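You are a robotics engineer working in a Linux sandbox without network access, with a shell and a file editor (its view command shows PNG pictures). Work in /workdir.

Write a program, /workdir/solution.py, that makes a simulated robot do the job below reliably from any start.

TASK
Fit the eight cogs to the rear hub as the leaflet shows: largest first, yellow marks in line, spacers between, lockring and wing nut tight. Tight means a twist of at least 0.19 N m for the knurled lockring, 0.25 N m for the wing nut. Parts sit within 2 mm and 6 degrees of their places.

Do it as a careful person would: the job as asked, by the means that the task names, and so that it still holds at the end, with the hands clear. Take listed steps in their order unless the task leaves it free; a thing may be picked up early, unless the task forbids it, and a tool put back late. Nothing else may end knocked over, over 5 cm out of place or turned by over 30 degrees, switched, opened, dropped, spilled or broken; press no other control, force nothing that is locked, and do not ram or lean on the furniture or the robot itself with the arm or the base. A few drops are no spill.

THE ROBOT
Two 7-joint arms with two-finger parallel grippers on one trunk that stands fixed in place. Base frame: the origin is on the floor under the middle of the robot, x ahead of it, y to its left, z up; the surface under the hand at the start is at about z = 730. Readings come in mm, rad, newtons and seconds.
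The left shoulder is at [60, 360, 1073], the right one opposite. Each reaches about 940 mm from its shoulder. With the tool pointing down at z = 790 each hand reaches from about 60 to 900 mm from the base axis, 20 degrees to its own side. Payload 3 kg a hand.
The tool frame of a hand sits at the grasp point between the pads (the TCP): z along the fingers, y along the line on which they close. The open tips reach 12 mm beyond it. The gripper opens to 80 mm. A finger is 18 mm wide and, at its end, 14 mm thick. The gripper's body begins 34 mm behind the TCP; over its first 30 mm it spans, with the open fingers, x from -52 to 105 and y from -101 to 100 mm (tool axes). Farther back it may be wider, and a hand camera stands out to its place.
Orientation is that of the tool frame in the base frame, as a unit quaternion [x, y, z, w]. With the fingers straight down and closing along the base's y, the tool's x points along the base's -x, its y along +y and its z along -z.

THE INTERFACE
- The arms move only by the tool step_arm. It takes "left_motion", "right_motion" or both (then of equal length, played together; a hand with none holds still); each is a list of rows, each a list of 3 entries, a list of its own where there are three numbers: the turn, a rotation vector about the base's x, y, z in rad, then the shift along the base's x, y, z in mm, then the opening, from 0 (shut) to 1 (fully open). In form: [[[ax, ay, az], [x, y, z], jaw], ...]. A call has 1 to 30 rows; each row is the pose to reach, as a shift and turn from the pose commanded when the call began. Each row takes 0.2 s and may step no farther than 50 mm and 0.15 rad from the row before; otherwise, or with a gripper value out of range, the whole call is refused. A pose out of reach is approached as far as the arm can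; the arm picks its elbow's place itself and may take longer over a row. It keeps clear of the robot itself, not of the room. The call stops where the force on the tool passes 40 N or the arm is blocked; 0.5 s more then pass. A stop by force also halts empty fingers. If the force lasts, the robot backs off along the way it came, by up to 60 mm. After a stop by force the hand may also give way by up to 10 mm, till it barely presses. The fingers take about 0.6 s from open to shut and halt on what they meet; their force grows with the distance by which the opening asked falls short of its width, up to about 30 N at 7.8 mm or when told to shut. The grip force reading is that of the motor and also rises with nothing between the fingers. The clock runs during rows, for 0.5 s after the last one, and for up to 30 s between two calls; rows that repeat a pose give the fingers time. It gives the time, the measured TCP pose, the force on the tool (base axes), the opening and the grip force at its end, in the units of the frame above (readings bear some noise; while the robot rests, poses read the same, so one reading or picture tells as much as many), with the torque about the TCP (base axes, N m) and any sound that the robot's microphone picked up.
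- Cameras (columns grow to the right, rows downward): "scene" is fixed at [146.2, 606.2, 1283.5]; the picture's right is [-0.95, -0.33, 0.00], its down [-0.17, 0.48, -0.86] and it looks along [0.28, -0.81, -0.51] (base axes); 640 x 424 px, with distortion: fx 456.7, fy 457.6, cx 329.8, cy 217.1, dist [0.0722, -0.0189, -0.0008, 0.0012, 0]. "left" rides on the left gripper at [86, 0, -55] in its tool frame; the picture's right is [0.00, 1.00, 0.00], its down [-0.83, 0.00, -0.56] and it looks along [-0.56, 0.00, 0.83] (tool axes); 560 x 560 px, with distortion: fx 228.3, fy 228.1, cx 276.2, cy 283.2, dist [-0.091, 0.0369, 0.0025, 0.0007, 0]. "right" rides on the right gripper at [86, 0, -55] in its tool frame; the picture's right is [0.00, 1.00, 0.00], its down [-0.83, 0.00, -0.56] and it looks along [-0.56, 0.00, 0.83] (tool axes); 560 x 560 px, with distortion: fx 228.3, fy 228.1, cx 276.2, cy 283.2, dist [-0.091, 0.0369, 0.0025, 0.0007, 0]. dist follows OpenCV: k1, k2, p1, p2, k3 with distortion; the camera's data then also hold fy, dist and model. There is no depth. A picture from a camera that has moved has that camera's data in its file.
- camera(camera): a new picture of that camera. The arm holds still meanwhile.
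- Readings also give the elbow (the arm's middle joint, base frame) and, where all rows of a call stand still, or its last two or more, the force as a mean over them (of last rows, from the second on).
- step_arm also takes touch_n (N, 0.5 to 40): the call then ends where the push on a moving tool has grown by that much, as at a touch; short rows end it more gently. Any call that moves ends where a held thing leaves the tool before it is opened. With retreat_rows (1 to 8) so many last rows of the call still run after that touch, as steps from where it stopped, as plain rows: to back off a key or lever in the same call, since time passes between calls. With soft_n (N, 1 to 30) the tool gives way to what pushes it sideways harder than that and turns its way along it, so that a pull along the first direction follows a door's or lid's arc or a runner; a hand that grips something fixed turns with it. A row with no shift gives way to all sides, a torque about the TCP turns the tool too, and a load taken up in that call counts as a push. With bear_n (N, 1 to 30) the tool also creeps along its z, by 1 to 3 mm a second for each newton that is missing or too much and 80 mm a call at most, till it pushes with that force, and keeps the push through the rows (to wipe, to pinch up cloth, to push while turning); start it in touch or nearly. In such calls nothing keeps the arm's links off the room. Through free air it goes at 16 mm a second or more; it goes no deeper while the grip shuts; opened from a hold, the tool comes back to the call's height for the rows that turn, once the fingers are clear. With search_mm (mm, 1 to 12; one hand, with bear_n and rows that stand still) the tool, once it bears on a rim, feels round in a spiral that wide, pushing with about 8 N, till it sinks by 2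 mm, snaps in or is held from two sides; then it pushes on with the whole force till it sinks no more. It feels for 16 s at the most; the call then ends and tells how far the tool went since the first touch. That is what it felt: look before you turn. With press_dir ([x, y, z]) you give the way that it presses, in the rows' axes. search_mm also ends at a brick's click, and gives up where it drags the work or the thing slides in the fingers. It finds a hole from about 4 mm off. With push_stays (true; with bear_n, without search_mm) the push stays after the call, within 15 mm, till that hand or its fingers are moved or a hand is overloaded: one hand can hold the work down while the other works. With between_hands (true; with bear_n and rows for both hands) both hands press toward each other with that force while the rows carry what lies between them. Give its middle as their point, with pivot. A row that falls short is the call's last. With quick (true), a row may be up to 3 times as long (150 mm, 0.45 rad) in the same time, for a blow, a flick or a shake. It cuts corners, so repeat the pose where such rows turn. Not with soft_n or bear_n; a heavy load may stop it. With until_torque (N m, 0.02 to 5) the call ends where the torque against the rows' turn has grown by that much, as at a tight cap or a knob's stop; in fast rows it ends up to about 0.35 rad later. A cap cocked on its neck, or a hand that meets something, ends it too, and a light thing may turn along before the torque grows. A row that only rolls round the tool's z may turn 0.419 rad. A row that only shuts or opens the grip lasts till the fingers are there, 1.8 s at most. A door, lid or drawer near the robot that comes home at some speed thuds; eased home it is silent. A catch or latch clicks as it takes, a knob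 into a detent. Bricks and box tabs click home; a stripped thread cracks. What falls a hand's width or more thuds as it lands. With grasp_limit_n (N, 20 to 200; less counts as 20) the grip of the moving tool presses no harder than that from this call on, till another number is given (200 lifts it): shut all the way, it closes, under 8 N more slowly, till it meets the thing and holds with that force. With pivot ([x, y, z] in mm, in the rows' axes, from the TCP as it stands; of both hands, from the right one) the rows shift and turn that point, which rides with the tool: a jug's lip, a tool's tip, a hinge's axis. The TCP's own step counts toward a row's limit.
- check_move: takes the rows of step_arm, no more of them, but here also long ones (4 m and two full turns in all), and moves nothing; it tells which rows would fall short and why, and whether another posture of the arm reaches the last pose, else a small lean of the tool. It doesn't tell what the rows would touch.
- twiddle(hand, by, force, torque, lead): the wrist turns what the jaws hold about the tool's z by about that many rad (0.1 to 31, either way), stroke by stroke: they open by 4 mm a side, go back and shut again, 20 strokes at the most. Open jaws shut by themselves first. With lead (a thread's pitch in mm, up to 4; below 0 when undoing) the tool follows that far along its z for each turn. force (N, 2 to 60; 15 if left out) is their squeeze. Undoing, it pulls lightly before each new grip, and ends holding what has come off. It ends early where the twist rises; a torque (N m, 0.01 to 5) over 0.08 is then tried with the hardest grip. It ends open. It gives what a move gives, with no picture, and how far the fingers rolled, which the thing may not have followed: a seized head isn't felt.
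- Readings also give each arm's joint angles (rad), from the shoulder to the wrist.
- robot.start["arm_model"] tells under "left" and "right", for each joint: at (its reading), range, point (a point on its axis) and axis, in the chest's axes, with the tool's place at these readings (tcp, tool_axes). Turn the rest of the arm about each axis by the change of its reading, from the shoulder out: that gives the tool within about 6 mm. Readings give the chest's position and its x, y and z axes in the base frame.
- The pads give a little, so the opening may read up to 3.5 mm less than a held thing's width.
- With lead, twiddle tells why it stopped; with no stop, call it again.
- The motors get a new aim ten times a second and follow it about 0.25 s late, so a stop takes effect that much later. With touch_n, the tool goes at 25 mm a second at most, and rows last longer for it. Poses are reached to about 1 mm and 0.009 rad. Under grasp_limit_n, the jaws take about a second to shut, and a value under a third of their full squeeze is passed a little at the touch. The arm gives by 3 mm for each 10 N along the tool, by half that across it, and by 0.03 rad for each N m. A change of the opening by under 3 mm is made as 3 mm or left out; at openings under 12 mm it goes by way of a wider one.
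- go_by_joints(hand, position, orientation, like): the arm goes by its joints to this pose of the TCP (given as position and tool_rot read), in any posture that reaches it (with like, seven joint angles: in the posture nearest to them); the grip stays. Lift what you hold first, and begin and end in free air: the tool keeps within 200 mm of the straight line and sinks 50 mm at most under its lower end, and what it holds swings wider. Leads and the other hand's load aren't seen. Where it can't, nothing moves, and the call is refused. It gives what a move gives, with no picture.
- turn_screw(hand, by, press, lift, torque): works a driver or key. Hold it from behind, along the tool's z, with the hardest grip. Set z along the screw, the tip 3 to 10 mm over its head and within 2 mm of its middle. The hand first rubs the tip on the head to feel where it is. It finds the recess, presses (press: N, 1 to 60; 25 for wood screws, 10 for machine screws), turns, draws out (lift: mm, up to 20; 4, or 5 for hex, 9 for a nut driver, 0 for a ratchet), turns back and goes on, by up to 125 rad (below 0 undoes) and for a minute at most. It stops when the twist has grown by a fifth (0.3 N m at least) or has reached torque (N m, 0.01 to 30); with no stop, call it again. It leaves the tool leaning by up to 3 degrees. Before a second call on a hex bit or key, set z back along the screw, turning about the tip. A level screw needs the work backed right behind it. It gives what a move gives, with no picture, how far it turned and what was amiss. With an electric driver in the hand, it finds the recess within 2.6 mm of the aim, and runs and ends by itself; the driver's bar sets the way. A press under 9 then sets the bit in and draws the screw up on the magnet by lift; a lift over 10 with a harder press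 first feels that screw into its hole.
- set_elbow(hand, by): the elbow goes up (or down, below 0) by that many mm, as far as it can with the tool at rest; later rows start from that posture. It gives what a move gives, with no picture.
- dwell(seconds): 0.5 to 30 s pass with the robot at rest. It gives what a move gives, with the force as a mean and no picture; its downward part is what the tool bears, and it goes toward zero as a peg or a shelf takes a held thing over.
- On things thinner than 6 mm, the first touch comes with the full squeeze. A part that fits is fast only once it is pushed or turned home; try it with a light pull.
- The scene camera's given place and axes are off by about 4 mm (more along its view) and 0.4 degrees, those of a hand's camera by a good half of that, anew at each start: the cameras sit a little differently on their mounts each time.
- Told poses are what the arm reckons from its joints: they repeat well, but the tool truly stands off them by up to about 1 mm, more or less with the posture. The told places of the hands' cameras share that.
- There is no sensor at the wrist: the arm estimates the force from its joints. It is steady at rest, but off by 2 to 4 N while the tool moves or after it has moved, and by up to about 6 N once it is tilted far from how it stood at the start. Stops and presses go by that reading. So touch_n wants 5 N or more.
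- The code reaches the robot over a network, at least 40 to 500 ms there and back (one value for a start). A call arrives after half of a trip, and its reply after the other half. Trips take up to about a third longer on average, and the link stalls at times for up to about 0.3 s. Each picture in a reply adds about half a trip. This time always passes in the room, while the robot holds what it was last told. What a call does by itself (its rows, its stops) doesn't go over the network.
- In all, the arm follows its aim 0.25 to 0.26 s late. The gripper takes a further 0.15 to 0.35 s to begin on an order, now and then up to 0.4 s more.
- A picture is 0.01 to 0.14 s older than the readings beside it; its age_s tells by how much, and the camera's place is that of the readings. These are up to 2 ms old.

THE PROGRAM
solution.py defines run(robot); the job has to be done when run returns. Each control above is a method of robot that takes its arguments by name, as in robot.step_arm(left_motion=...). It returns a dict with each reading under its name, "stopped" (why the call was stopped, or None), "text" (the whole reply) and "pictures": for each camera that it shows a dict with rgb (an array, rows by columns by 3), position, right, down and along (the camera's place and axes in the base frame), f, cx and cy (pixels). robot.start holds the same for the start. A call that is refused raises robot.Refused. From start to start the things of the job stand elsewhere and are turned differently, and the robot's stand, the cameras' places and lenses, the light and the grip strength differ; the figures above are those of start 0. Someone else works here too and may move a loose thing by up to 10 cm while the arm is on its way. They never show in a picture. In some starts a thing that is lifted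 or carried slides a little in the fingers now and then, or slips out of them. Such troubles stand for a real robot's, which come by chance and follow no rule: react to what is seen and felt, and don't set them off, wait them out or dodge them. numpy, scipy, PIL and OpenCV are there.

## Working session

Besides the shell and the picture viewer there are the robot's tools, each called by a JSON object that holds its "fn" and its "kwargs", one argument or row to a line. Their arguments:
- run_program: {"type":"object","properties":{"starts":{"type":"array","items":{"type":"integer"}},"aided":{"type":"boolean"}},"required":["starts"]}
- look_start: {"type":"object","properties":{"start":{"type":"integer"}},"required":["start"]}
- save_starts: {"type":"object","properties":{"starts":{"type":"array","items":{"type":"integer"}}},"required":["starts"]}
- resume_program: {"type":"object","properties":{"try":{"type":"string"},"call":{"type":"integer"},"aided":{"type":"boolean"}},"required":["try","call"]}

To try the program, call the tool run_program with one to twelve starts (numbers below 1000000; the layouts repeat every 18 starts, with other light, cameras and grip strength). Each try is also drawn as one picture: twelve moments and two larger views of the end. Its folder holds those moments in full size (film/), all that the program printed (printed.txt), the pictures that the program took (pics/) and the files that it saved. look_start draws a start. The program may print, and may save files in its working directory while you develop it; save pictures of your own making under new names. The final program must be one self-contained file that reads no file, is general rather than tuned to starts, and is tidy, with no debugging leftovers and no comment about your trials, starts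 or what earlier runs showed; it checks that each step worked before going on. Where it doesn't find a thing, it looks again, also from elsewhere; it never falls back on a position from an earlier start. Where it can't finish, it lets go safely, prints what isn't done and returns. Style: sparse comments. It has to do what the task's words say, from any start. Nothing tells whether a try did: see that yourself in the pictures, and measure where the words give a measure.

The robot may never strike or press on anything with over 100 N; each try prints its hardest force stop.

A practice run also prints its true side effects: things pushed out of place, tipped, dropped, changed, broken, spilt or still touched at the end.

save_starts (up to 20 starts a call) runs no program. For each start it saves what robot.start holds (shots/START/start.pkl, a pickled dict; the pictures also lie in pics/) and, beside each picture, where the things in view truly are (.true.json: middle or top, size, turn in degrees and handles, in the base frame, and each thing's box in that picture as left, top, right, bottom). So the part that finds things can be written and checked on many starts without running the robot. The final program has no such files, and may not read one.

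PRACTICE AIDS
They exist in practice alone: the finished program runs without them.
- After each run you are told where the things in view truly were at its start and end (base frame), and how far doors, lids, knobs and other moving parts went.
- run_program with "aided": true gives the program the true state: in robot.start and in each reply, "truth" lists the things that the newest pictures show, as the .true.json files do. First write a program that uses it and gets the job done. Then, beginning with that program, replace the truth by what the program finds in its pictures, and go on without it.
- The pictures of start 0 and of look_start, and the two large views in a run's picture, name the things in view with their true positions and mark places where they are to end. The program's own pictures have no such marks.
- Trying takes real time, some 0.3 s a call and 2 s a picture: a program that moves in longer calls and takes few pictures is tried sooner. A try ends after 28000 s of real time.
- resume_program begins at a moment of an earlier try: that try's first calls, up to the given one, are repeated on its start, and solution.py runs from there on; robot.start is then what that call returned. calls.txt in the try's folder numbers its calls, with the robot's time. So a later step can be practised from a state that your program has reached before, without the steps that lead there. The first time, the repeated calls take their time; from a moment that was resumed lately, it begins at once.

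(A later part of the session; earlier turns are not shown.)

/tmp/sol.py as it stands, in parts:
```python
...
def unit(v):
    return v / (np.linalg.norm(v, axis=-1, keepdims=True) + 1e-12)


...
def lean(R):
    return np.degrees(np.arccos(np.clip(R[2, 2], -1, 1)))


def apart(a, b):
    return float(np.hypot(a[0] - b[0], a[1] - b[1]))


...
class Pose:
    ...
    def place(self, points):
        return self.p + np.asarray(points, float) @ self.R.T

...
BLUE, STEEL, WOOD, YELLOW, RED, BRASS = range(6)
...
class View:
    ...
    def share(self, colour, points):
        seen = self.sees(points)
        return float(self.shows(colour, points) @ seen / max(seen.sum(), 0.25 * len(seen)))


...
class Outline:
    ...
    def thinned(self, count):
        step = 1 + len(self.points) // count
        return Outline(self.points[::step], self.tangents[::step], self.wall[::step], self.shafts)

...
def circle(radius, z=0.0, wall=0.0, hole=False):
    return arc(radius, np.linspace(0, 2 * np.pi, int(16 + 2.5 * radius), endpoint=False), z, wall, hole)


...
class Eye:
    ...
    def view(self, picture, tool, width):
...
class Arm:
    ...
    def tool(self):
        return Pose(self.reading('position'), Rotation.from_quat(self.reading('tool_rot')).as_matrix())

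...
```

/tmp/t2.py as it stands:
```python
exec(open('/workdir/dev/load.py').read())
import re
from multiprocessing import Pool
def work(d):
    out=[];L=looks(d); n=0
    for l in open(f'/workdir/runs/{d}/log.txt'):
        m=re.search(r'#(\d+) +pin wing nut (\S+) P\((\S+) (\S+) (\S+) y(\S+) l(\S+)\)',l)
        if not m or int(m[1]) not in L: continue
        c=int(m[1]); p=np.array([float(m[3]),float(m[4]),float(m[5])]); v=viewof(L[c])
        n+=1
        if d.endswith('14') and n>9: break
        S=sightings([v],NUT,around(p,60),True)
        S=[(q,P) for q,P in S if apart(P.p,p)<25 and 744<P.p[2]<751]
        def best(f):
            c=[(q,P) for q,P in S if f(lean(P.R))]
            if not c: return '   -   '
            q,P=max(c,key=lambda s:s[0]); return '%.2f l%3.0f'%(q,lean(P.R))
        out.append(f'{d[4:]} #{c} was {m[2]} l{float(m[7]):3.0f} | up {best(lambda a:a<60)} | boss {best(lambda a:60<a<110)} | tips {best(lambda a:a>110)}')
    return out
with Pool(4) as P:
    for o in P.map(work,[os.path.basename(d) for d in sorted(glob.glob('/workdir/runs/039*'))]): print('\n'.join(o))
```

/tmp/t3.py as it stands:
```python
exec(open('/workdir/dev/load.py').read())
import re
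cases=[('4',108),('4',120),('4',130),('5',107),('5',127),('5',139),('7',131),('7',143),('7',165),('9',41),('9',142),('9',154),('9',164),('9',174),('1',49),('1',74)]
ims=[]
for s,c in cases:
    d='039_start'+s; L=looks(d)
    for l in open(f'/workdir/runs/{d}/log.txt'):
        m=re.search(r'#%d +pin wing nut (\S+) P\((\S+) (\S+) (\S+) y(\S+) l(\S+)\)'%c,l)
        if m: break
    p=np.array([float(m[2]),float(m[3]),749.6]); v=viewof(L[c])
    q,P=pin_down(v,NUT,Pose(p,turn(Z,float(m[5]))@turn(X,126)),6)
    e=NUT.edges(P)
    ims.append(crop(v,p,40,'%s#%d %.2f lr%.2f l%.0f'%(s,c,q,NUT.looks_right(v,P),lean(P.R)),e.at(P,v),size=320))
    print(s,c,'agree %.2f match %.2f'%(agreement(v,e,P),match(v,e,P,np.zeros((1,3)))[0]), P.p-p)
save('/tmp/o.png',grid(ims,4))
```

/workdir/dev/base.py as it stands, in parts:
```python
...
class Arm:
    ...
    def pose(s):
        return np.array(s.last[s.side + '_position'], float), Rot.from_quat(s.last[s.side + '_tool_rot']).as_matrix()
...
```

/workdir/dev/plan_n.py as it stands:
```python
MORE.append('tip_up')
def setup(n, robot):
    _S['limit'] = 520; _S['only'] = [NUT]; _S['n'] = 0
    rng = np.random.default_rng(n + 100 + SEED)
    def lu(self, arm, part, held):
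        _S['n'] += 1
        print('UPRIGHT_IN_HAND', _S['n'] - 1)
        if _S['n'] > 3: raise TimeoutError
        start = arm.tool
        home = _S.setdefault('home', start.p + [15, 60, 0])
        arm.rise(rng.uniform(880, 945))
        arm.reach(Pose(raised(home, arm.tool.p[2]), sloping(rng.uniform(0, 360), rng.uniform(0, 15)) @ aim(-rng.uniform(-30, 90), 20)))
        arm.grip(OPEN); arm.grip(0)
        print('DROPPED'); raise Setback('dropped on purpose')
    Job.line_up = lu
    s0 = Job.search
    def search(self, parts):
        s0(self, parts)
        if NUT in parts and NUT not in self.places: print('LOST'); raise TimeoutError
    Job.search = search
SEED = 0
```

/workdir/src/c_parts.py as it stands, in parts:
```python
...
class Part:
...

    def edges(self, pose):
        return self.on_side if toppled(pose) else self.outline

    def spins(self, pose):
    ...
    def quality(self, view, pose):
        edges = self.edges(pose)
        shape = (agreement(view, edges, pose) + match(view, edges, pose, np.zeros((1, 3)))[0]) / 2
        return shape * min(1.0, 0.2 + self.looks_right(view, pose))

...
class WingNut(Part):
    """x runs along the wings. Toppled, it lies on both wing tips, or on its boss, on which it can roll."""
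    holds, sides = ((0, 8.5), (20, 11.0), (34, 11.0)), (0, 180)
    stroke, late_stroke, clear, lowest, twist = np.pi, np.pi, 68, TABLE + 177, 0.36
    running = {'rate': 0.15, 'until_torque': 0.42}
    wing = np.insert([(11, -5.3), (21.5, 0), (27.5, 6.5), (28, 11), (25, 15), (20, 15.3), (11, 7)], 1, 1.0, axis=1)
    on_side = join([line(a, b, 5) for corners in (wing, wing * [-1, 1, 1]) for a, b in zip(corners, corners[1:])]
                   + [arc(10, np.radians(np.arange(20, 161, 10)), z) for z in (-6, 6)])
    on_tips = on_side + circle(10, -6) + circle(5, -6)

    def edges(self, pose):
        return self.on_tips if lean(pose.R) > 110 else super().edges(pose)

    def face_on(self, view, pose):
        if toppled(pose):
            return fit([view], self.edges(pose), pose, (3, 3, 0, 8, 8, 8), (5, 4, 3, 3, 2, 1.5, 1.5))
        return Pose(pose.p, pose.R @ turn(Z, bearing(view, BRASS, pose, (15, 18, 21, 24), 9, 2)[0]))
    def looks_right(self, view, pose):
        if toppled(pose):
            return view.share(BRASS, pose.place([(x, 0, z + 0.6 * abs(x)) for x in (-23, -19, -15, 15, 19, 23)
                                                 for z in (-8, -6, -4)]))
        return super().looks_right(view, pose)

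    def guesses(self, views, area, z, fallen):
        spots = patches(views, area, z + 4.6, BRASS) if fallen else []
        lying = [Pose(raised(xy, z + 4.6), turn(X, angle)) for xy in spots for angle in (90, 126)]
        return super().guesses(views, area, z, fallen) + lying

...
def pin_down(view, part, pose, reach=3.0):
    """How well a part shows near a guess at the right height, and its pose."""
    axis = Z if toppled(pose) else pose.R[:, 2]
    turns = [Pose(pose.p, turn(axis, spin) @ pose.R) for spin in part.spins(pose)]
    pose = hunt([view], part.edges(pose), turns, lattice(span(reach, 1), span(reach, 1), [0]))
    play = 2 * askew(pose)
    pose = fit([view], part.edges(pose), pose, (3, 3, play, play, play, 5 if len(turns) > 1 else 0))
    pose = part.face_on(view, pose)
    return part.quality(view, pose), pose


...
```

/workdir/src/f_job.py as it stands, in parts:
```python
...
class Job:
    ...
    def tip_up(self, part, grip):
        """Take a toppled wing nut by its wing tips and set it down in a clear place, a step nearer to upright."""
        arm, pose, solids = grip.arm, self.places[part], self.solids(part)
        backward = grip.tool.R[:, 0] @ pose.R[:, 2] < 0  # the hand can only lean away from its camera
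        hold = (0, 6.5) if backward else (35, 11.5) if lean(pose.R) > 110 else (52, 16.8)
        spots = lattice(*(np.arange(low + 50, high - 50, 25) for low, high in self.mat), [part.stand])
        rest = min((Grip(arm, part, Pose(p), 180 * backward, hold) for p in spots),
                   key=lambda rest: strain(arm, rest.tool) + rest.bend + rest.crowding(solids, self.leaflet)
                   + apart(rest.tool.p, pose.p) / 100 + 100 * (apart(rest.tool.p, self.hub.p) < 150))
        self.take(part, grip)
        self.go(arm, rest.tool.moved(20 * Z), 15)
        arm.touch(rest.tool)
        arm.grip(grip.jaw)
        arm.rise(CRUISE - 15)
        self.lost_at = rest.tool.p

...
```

View /tmp/o.png

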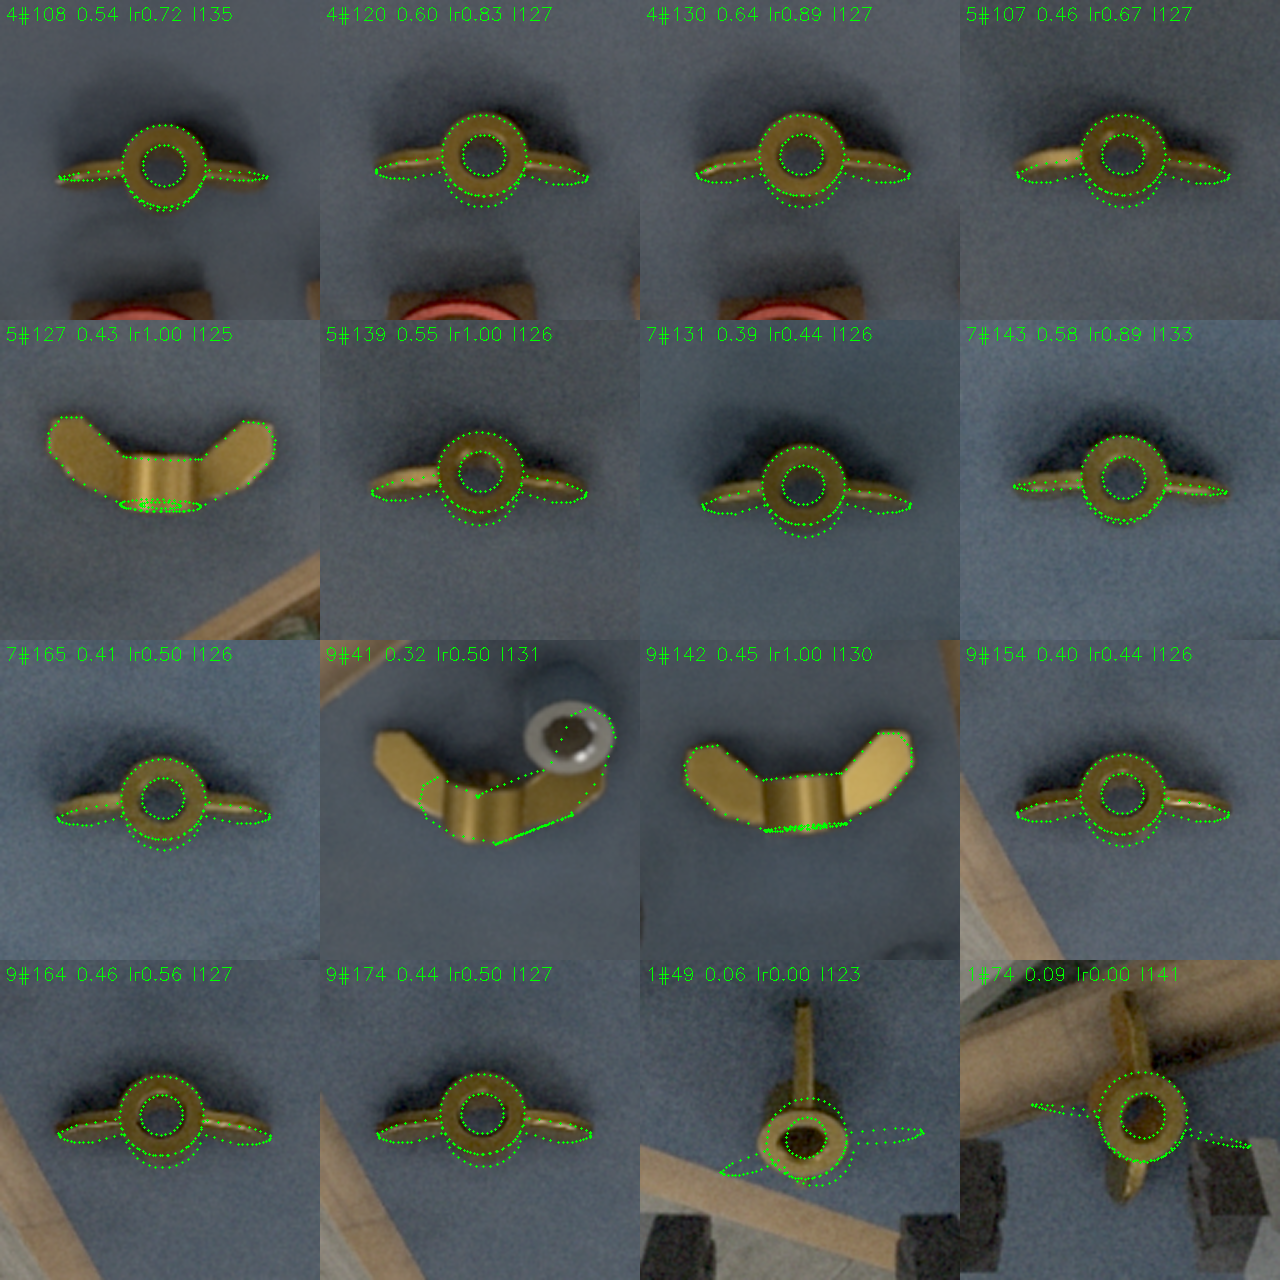

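```bash
cd /workdir; python3 - <<'E'
f='src/c_parts.py'; s=open(f).read()
s=s.replace("on_tips = on_side + circle(10, -6) + circle(5, -6)","on_tips = on_side + (circle(10, -6) + circle(5, -6)).thinned(40)")
s=s.replace("for angle in (90, 126)]","for angle in (90, 132)]")
s=s.replace('''            return view.share(BRASS, pose.place([(x, 0, z + 0.6 * abs(x)) for x in (-23, -19, -15, 15, 19, 23)
                                                 for z in (-8, -6, -4)]))
''','''            wings = [(x, 0, z + 0.6 * abs(x)) for x in (-23, -19, -15, 15, 19, 23) for z in (-8, -6, -4)]
            return 1.2 * view.share(BRASS, pose.place(wings))
''')
open(f,'w').write(s)
f='src/f_job.py'; s=open(f).read()
s=s.replace("hold = (0, 6.5) if backward","hold = (0, 8.0) if backward")
s=s.replace('''                   + apart(rest.tool.p, pose.p) / 100 + 100 * (apart(rest.tool.p, self.hub.p) < 150))
''','''                   + apart(rest.tool.p, pose.p) / 100 + max(420 - apart(rest.tool.p, arm.shoulder), 0) / 10
                   + 100 * (apart(rest.tool.p, self.hub.p) < 150))
''')
open(f,'w').write(s)
E
sed -i 's/turn(X,126)/turn(X,132)/' /tmp/t3.py; python3 /tmp/t3.py >/dev/null; python3 /tmp/t2.py | awk '{ if ($0 ~ /l1[23]|was 0.[0-3]/) print }' | grep -E "was (0.[0-3]. l  0|.... l1)" | cut -c1-100
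```

```text
start1 #18 was 0.01 l  0 | up    -    | boss    -    | tips    -   
start1 #49 was 0.35 l  0 | up 0.53 l  0 | boss 0.04 l 91 | tips 0.06 l137
start1 #74 was 0.23 l  0 | up 0.36 l  0 | boss 0.16 l 93 | tips 0.08 l141
start14 #85 was 0.26 l127 | up 0.59 l  0 | boss 0.18 l 98 | tips 0.58 l137
start14 #89 was 0.29 l  0 | up 0.28 l  0 | boss 0.23 l 93 | tips 0.66 l127
start14 #93 was 0.23 l127 | up 0.54 l  0 | boss 0.12 l 92 | tips 0.63 l127
start14 #97 was 0.27 l  0 | up 0.28 l  0 | boss 0.25 l 94 | tips 0.65 l127
start14 #101 was 0.23 l126 | up 0.57 l  0 | boss 0.36 l103 | tips 0.54 l131
start14 #105 was 0.28 l  0 | up 0.28 l  0 | boss 0.23 l 95 | tips 0.64 l127
start4 #108 was 0.45 l129 | up 0.53 l  0 | boss 0.21 l 92 | tips 0.56 l135
start4 #120 was 0.19 l127 | up 0.46 l  0 | boss 0.10 l 90 | tips 0.56 l135
start4 #125 was 0.28 l  0 | up 0.29 l  0 | boss 0.06 l 87 | tips 0.62 l126
start4 #130 was 0.27 l127 | up 0.31 l  0 | boss 0.04 l 93 | tips 0.34 l133
start5 #107 was 0.17 l127 | up 0.47 l  0 | boss 0.09 l 92 | tips 0.30 l132
start5 #111 was 0.22 l  0 | up 0.24 l  0 | boss 0.08 l 93 | tips 0.56 l127
start5 #115 was 0.49 l130 | up 0.46 l  0 | boss 0.11 l 91 | tips 0.55 l132
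start5 #127 was 0.64 l130 | up 0.32 l  0 | boss 0.43 l 99 | tips 0.47 l130
start5 #139 was 0.14 l130 | up 0.37 l  0 | boss 0.09 l 87 | tips 0.37 l128
start7 #131 was 0.50 l129 | up 0.44 l  0 | boss 0.25 l 92 | tips 0.53 l138
start7 #143 was 0.37 l129 | up 0.42 l  0 | boss 0.11 l 96 | tips 0.59 l137
start7 #148 was 0.34 l  0 | up 0.34 l  0 | boss 0.31 l 97 | tips 0.62 l127
start7 #153 was 0.63 l131 | up 0.36 l  0 | boss 0.48 l101 | tips 0.53 l126
start7 #165 was 0.52 l136 | up 0.45 l  0 | boss 0.11 l 96 | tips 0.47 l135
start9 #41 was 0.60 l115 | up 0.38 l  0 | boss 0.45 l 99 | tips 0.33 l132
start9 #53 was 0.63 l114 | up 0.39 l  0 | boss 0.56 l107 | tips 0.35 l130
start9 #66 was 0.36 l112 | up 0.37 l  0 | boss 0.69 l 87 | tips 0.25 l137
start9 #142 was 0.70 l129 | up 0.29 l  0 | boss 0.45 l102 | tips 0.53 l129
start9 #154 was 0.15 l127 | up 0.54 l  0 | boss 0.08 l 93 | tips 0.31 l132
start9 #159 was 0.24 l  0 | up 0.24 l  0 | boss 0.14 l 92 | tips 0.62 l125
start9 #164 was 0.18 l127 | up 0.48 l  0 | boss 0.17 l 91 | tips 0.45 l132
start9 #169 was 0.30 l  0 | up 0.29 l  0 | boss 0.39 l 96 | tips 0.64 l126
start9 #174 was 0.19 l127 | up 0.32 l  0 | boss 0.10 l 92 | tips 0.48 l135
```

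View /tmp/o.png

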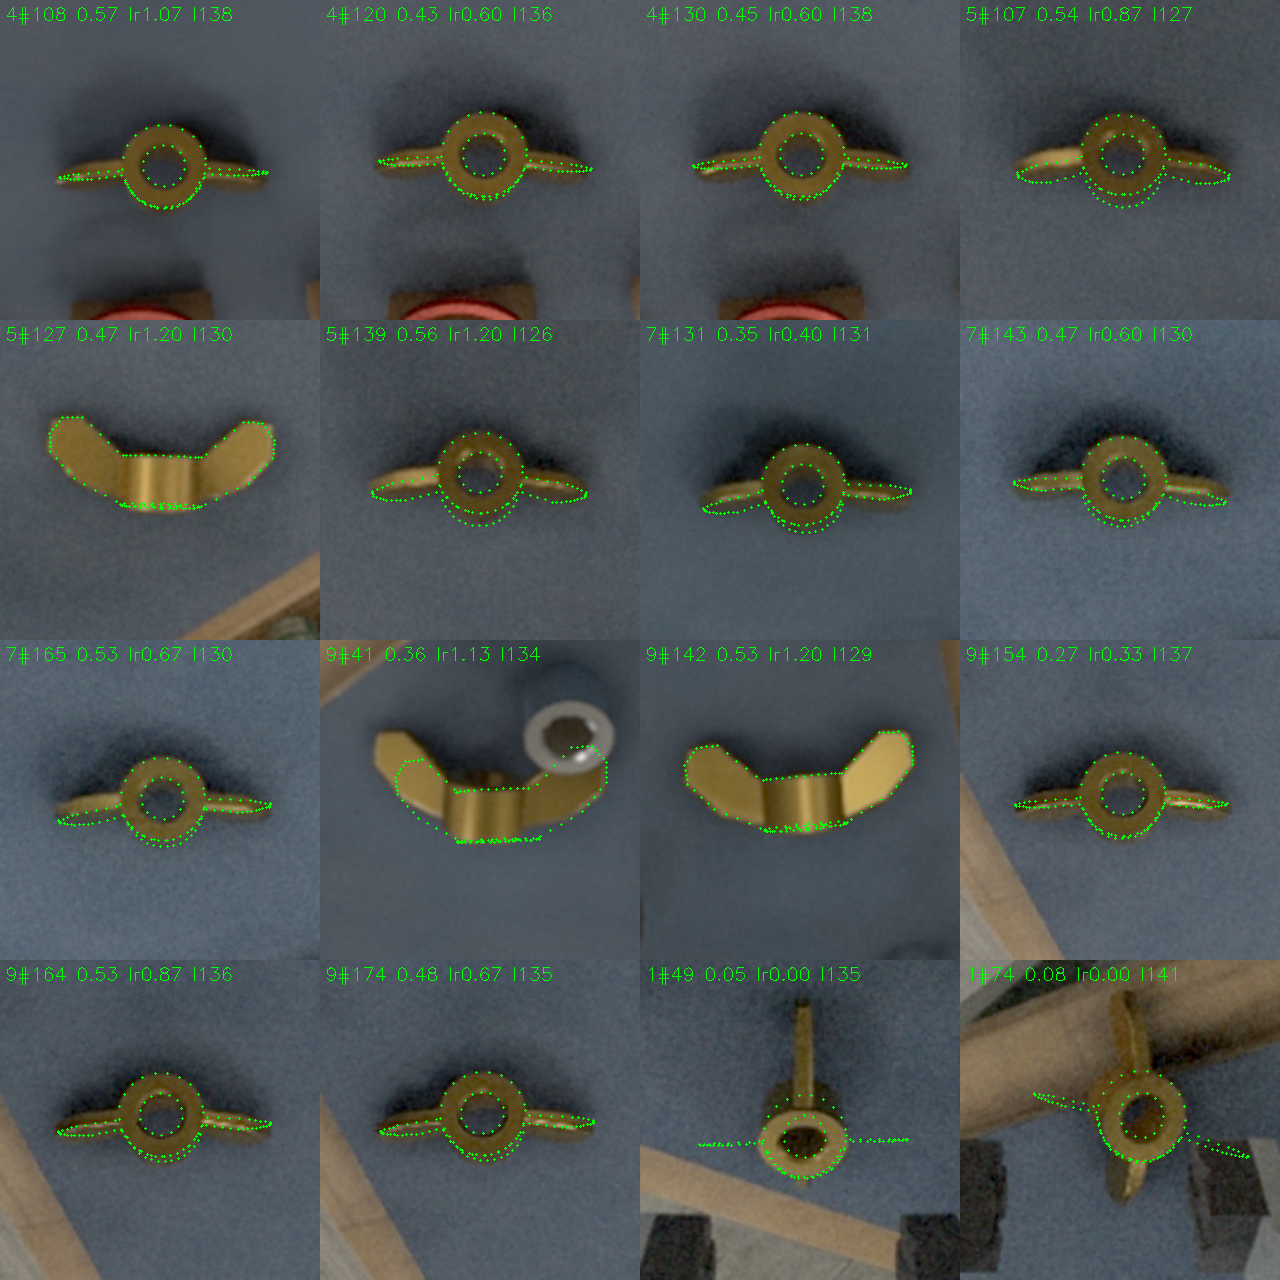

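```bash
cd /workdir; python3 - <<'E'
f='src/c_parts.py'; s=open(f).read()
s=s.replace("on_tips = on_side + (circle(10, -6) + circle(5, -6)).thinned(40)","from_below = on_side + circle(10, -6) + circle(5, -6)")
s=s.replace("for angle in (90, 132)]","for angle in (90, 127)]")
s=s.replace('''    def edges(self, pose):
        return self.on_tips if lean(pose.R) > 110 else super().edges(pose)
''','''    def edges(self, view, pose):
        underside = unit(view.pose.p - pose.p) @ pose.R[:, 2] < -0.7
        return self.from_below if underside else super().edges(view, pose)
''')
s=s.replace('''            return 1.2 * view.share(BRASS, pose.place(wings))
''','''            end_on = self.edges(view, pose) is self.from_below
            return view.share(BRASS, pose.place(np.vstack([wings] + end_on * [circle(self.face, -6).points])))
''')
s=s.replace("def edges(self, pose):","def edges(self, view, pose):").replace("self.edges(pose)","self.edges(view, pose)").replace("part.edges(pose)","part.edges(view, pose)")
open(f,'w').write(s)
E
grep -n "edges(" src/*.py | grep -v hub_edges | grep -v nearest
sed -i 's/turn(X,132)/turn(X,127)/; s/NUT.edges(P)/NUT.edges(v,P)/' /tmp/t3.py; python3 /tmp/t3.py >/dev/null; python3 /tmp/t2.py | grep -vE "was 0.[4-9]. l  0" | cut -c1-100
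```

```text
src/c_parts.py:38:    def edges(self, view, pose):
src/c_parts.py:58:        edges = self.edges(view, pose)
src/c_parts.py:195:    def edges(self, view, pose):
src/c_parts.py:197:        return self.from_below if underside else super().edges(view, pose)
src/c_parts.py:201:            return fit([view], self.edges(view, pose), pose, (3, 3, 0, 8, 8, 8), (5, 4, 3, 3, 2, 1.5, 1.5))
src/c_parts.py:207:            end_on = self.edges(view, pose) is self.from_below
src/c_parts.py:311:    pose = hunt([view], part.edges(view, pose), turns, lattice(span(reach, 1), span(reach, 1), [0]))
src/c_parts.py:313:    pose = fit([view], part.edges(view, pose), pose, (3, 3, play, play, play, 5 if len(turns) > 1 else 0))
start0 #86 was 0.62 l 88 | up 0.36 l  0 | boss 0.66 l 88 | tips 0.11 l129
start0 #113 was 0.76 l 92 | up 0.43 l  0 | boss 0.73 l 91 | tips 0.39 l123
start1 #18 was 0.01 l  0 | up    -    | boss    -    | tips    -   
start1 #49 was 0.35 l  0 | up 0.53 l  0 | boss 0.04 l 91 | tips 0.25 l122
start1 #74 was 0.23 l  0 | up 0.36 l  0 | boss 0.14 l 93 | tips 0.23 l129
start14 #41 was 0.67 l 86 | up 0.26 l  0 | boss 0.67 l 86 | tips 0.38 l123
start14 #85 was 0.26 l127 | up 0.59 l  0 | boss 0.16 l 98 | tips 0.63 l127
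start14 #89 was 0.29 l  0 | up 0.28 l  0 | boss 0.20 l 93 | tips 0.67 l127
start14 #93 was 0.23 l127 | up 0.54 l  0 | boss 0.11 l 92 | tips 0.64 l127
start14 #97 was 0.27 l  0 | up 0.28 l  0 | boss 0.22 l 94 | tips 0.66 l127
start14 #101 was 0.23 l126 | up 0.57 l  0 | boss 0.18 l103 | tips 0.58 l139
start14 #105 was 0.28 l  0 | up 0.28 l  0 | boss 0.20 l 95 | tips 0.63 l127
start3 #64 was 0.66 l 90 | up 0.32 l  0 | boss 0.64 l 89 | tips 0.43 l120
start3 #116 was 0.69 l 87 | up 0.41 l  0 | boss 0.58 l 90 | tips 0.13 l126
start3 #167 was 0.78 l 91 | up 0.42 l  0 | boss 0.15 l 90 | tips 0.26 l127
start4 #88 was 0.51 l 89 | up 0.31 l  0 | boss 0.58 l 89 | tips 0.26 l133
start4 #108 was 0.45 l129 | up 0.53 l  0 | boss 0.18 l 92 | tips 0.30 l127
start4 #120 was 0.19 l127 | up 0.46 l  0 | boss 0.09 l 90 | tips 0.24 l132
start4 #125 was 0.28 l  0 | up 0.29 l  0 | boss 0.06 l 87 | tips 0.64 l126
start4 #130 was 0.27 l127 | up 0.31 l  0 | boss 0.04 l 93 | tips 0.25 l133
start5 #63 was 0.68 l 93 | up 0.43 l  0 | boss 0.67 l 91 | tips 0.37 l138
start5 #107 was 0.17 l127 | up 0.47 l  0 | boss 0.08 l 92 | tips 0.10 l133
start5 #111 was 0.22 l  0 | up 0.24 l  0 | boss 0.07 l 93 | tips 0.59 l127
start5 #115 was 0.49 l130 | up 0.46 l  0 | boss 0.10 l 91 | tips 0.43 l126
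start5 #127 was 0.64 l130 | up 0.32 l  0 | boss 0.43 l 99 | tips 0.64 l130
start5 #139 was 0.14 l130 | up 0.37 l  0 | boss 0.08 l 87 | tips 0.07 l133
start7 #41 was 0.71 l 87 | up 0.40 l  0 | boss 0.71 l 87 | tips 0.08 l128
start7 #64 was 0.70 l 89 | up 0.43 l  0 | boss 0.68 l 89 | tips 0.24 l132
start7 #131 was 0.50 l129 | up 0.44 l  0 | boss 0.22 l 92 | tips 0.23 l124
start7 #143 was 0.37 l129 | up 0.42 l  0 | boss 0.10 l 96 | tips 0.61 l130
start7 #148 was 0.34 l  0 | up 0.34 l  0 | boss 0.31 l 97 | tips 0.64 l127
start7 #153 was 0.63 l131 | up 0.36 l  0 | boss 0.48 l101 | tips 0.67 l125
start7 #165 was 0.52 l136 | up 0.45 l  0 | boss 0.10 l 96 | tips 0.58 l130
start9 #41 was 0.60 l115 | up 0.38 l  0 | boss 0.45 l 99 | tips 0.59 l116
start9 #53 was 0.63 l114 | up 0.39 l  0 | boss 0.56 l107 | tips 0.62 l115
start9 #66 was 0.36 l112 | up 0.37 l  0 | boss 0.69 l 87 | tips 0.24 l130
start9 #68 was 0.69 l 87 | up 0.36 l  0 | boss 0.52 l 90 | tips 0.26 l131
start9 #98 was 0.78 l 92 | up 0.42 l  0 | boss 0.77 l 92 | tips 0.43 l120
start9 #142 was 0.70 l129 | up 0.29 l  0 | boss 0.45 l102 | tips 0.70 l129
start9 #154 was 0.15 l127 | up 0.54 l  0 | boss 0.07 l 93 | tips 0.19 l132
start9 #159 was 0.24 l  0 | up 0.24 l  0 | boss 0.13 l 92 | tips 0.65 l125
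start9 #164 was 0.18 l127 | up 0.48 l  0 | boss 0.15 l 91 | tips 0.46 l127
start9 #169 was 0.30 l  0 | up 0.29 l  0 | boss 0.39 l 96 | tips 0.66 l126
start9 #174 was 0.19 l127 | up 0.32 l  0 | boss 0.09 l 92 | tips 0.32 l127
```

View /tmp/o.png

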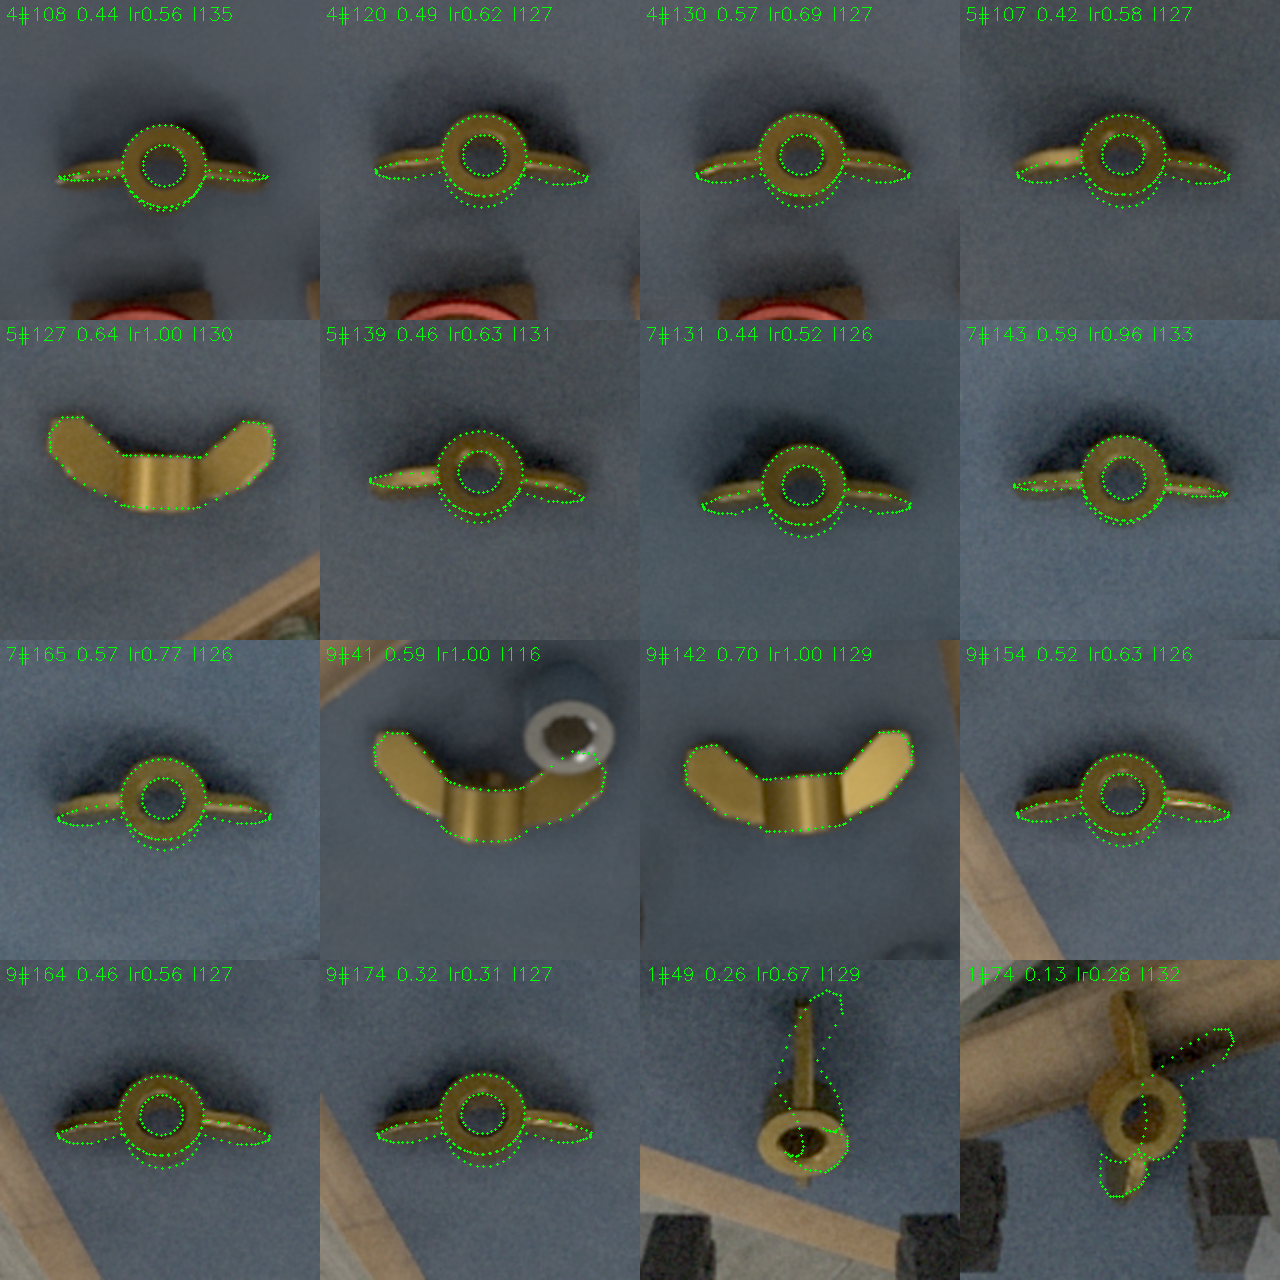

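```bash
cd /workdir; cat >> /tmp/t3.py <<'E'
E
sed -i "s/^    print(s,c,'agree.*/    T=v.tints(P.place(circle(7.5,-6).points))-v.mat; print(s,c,np.bincount(colour_of(T),minlength=6),T.mean(0))/" /tmp/t3.py; python3 /tmp/t3.py
```

```text
4 108 [ 0  0  0 18  0 16] [1.96 1.4 ]
4 120 [ 0  0  0 17  0 17] [1.92 1.38]
4 130 [ 0  0  0 14  0 20] [1.91 1.38]
5 107 [ 0  0  0 17  0 17] [2.   1.46]
5 127 [ 0  0  3  0  0 31] [1.37 0.73]
5 139 [ 0  0  0 17  0 17] [1.96 1.43]
7 131 [ 0  0  0 15  0 19] [1.92 1.36]
7 143 [ 0  0  0  1  0 33] [1.73 1.18]
7 165 [ 0  0  0  3  0 31] [1.68 1.13]
9 41 [ 0  0  0  1  0 33] [1.59 0.99]
9 142 [ 0  0  0  0  0 34] [1.47 0.83]
9 154 [ 0  0  0  9  0 25] [1.89 1.38]
9 164 [ 0  0  0 14  0 20] [1.93 1.41]
9 174 [ 0  0  0 27  0  7] [2.03 1.53]
1 49 [10  2  2  2  1 17] [1.1 0.5]
1 74 [ 1  5  5  5  0 18] [1.56 0.8 ]
```

```bash
cd /workdir; python3 - <<'E'
f='src/c_parts.py'; s=open(f).read()
s=s.replace('''            end_on = self.edges(view, pose) is self.from_below
            return view.share(BRASS, pose.place(np.vstack([wings] + end_on * [circle(self.face, -6).points])))
''','''            end_on = self.edges(view, pose) is self.from_below
            points = pose.place(np.vstack([wings] + end_on * [circle(self.face, -6).points]))
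            return view.share(BRASS, points) + view.share(YELLOW, points)  # in the shade, brass looks yellow
''')
open(f,'w').write(s)
E
python3 /tmp/t2.py | grep -E "was .... l1[23]" | cut -c1-100
sed -i 's/^SEED = 0/SEED = 0/' dev/plan_n.py; dev/mk dev/plan_n.py
```

```text
start14 #85 was 0.26 l127 | up 0.59 l  0 | boss 0.19 l 98 | tips 0.63 l127
start14 #93 was 0.23 l127 | up 0.54 l  0 | boss 0.13 l 92 | tips 0.64 l127
start14 #101 was 0.23 l126 | up 0.57 l  0 | boss 0.19 l103 | tips 0.58 l139
start4 #108 was 0.45 l129 | up 0.53 l  0 | boss 0.21 l 92 | tips 0.32 l127
start4 #120 was 0.19 l127 | up 0.46 l  0 | boss 0.09 l 90 | tips 0.25 l132
start4 #130 was 0.27 l127 | up 0.31 l  0 | boss 0.07 l 93 | tips 0.25 l133
start5 #107 was 0.17 l127 | up 0.47 l  0 | boss 0.10 l 92 | tips 0.11 l133
start5 #115 was 0.49 l130 | up 0.46 l  0 | boss 0.10 l 91 | tips 0.57 l126
start5 #127 was 0.64 l130 | up 0.32 l  0 | boss 0.43 l 99 | tips 0.64 l130
start5 #139 was 0.14 l130 | up 0.37 l  0 | boss 0.08 l 87 | tips 0.09 l133
start7 #131 was 0.50 l129 | up 0.44 l  0 | boss 0.22 l 92 | tips 0.26 l124
start7 #143 was 0.37 l129 | up 0.42 l  0 | boss 0.10 l 96 | tips 0.61 l130
start7 #153 was 0.63 l131 | up 0.36 l  0 | boss 0.48 l101 | tips 0.67 l125
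start7 #165 was 0.52 l136 | up 0.45 l  0 | boss 0.10 l 96 | tips 0.60 l130
start9 #142 was 0.70 l129 | up 0.29 l  0 | boss 0.45 l102 | tips 0.70 l129
start9 #154 was 0.15 l127 | up 0.54 l  0 | boss 0.07 l 93 | tips 0.20 l132
start9 #164 was 0.18 l127 | up 0.48 l  0 | boss 0.15 l 91 | tips 0.60 l127
start9 #174 was 0.19 l127 | up 0.32 l  0 | boss 0.09 l 92 | tips 0.63 l127
1785 solution.py
```

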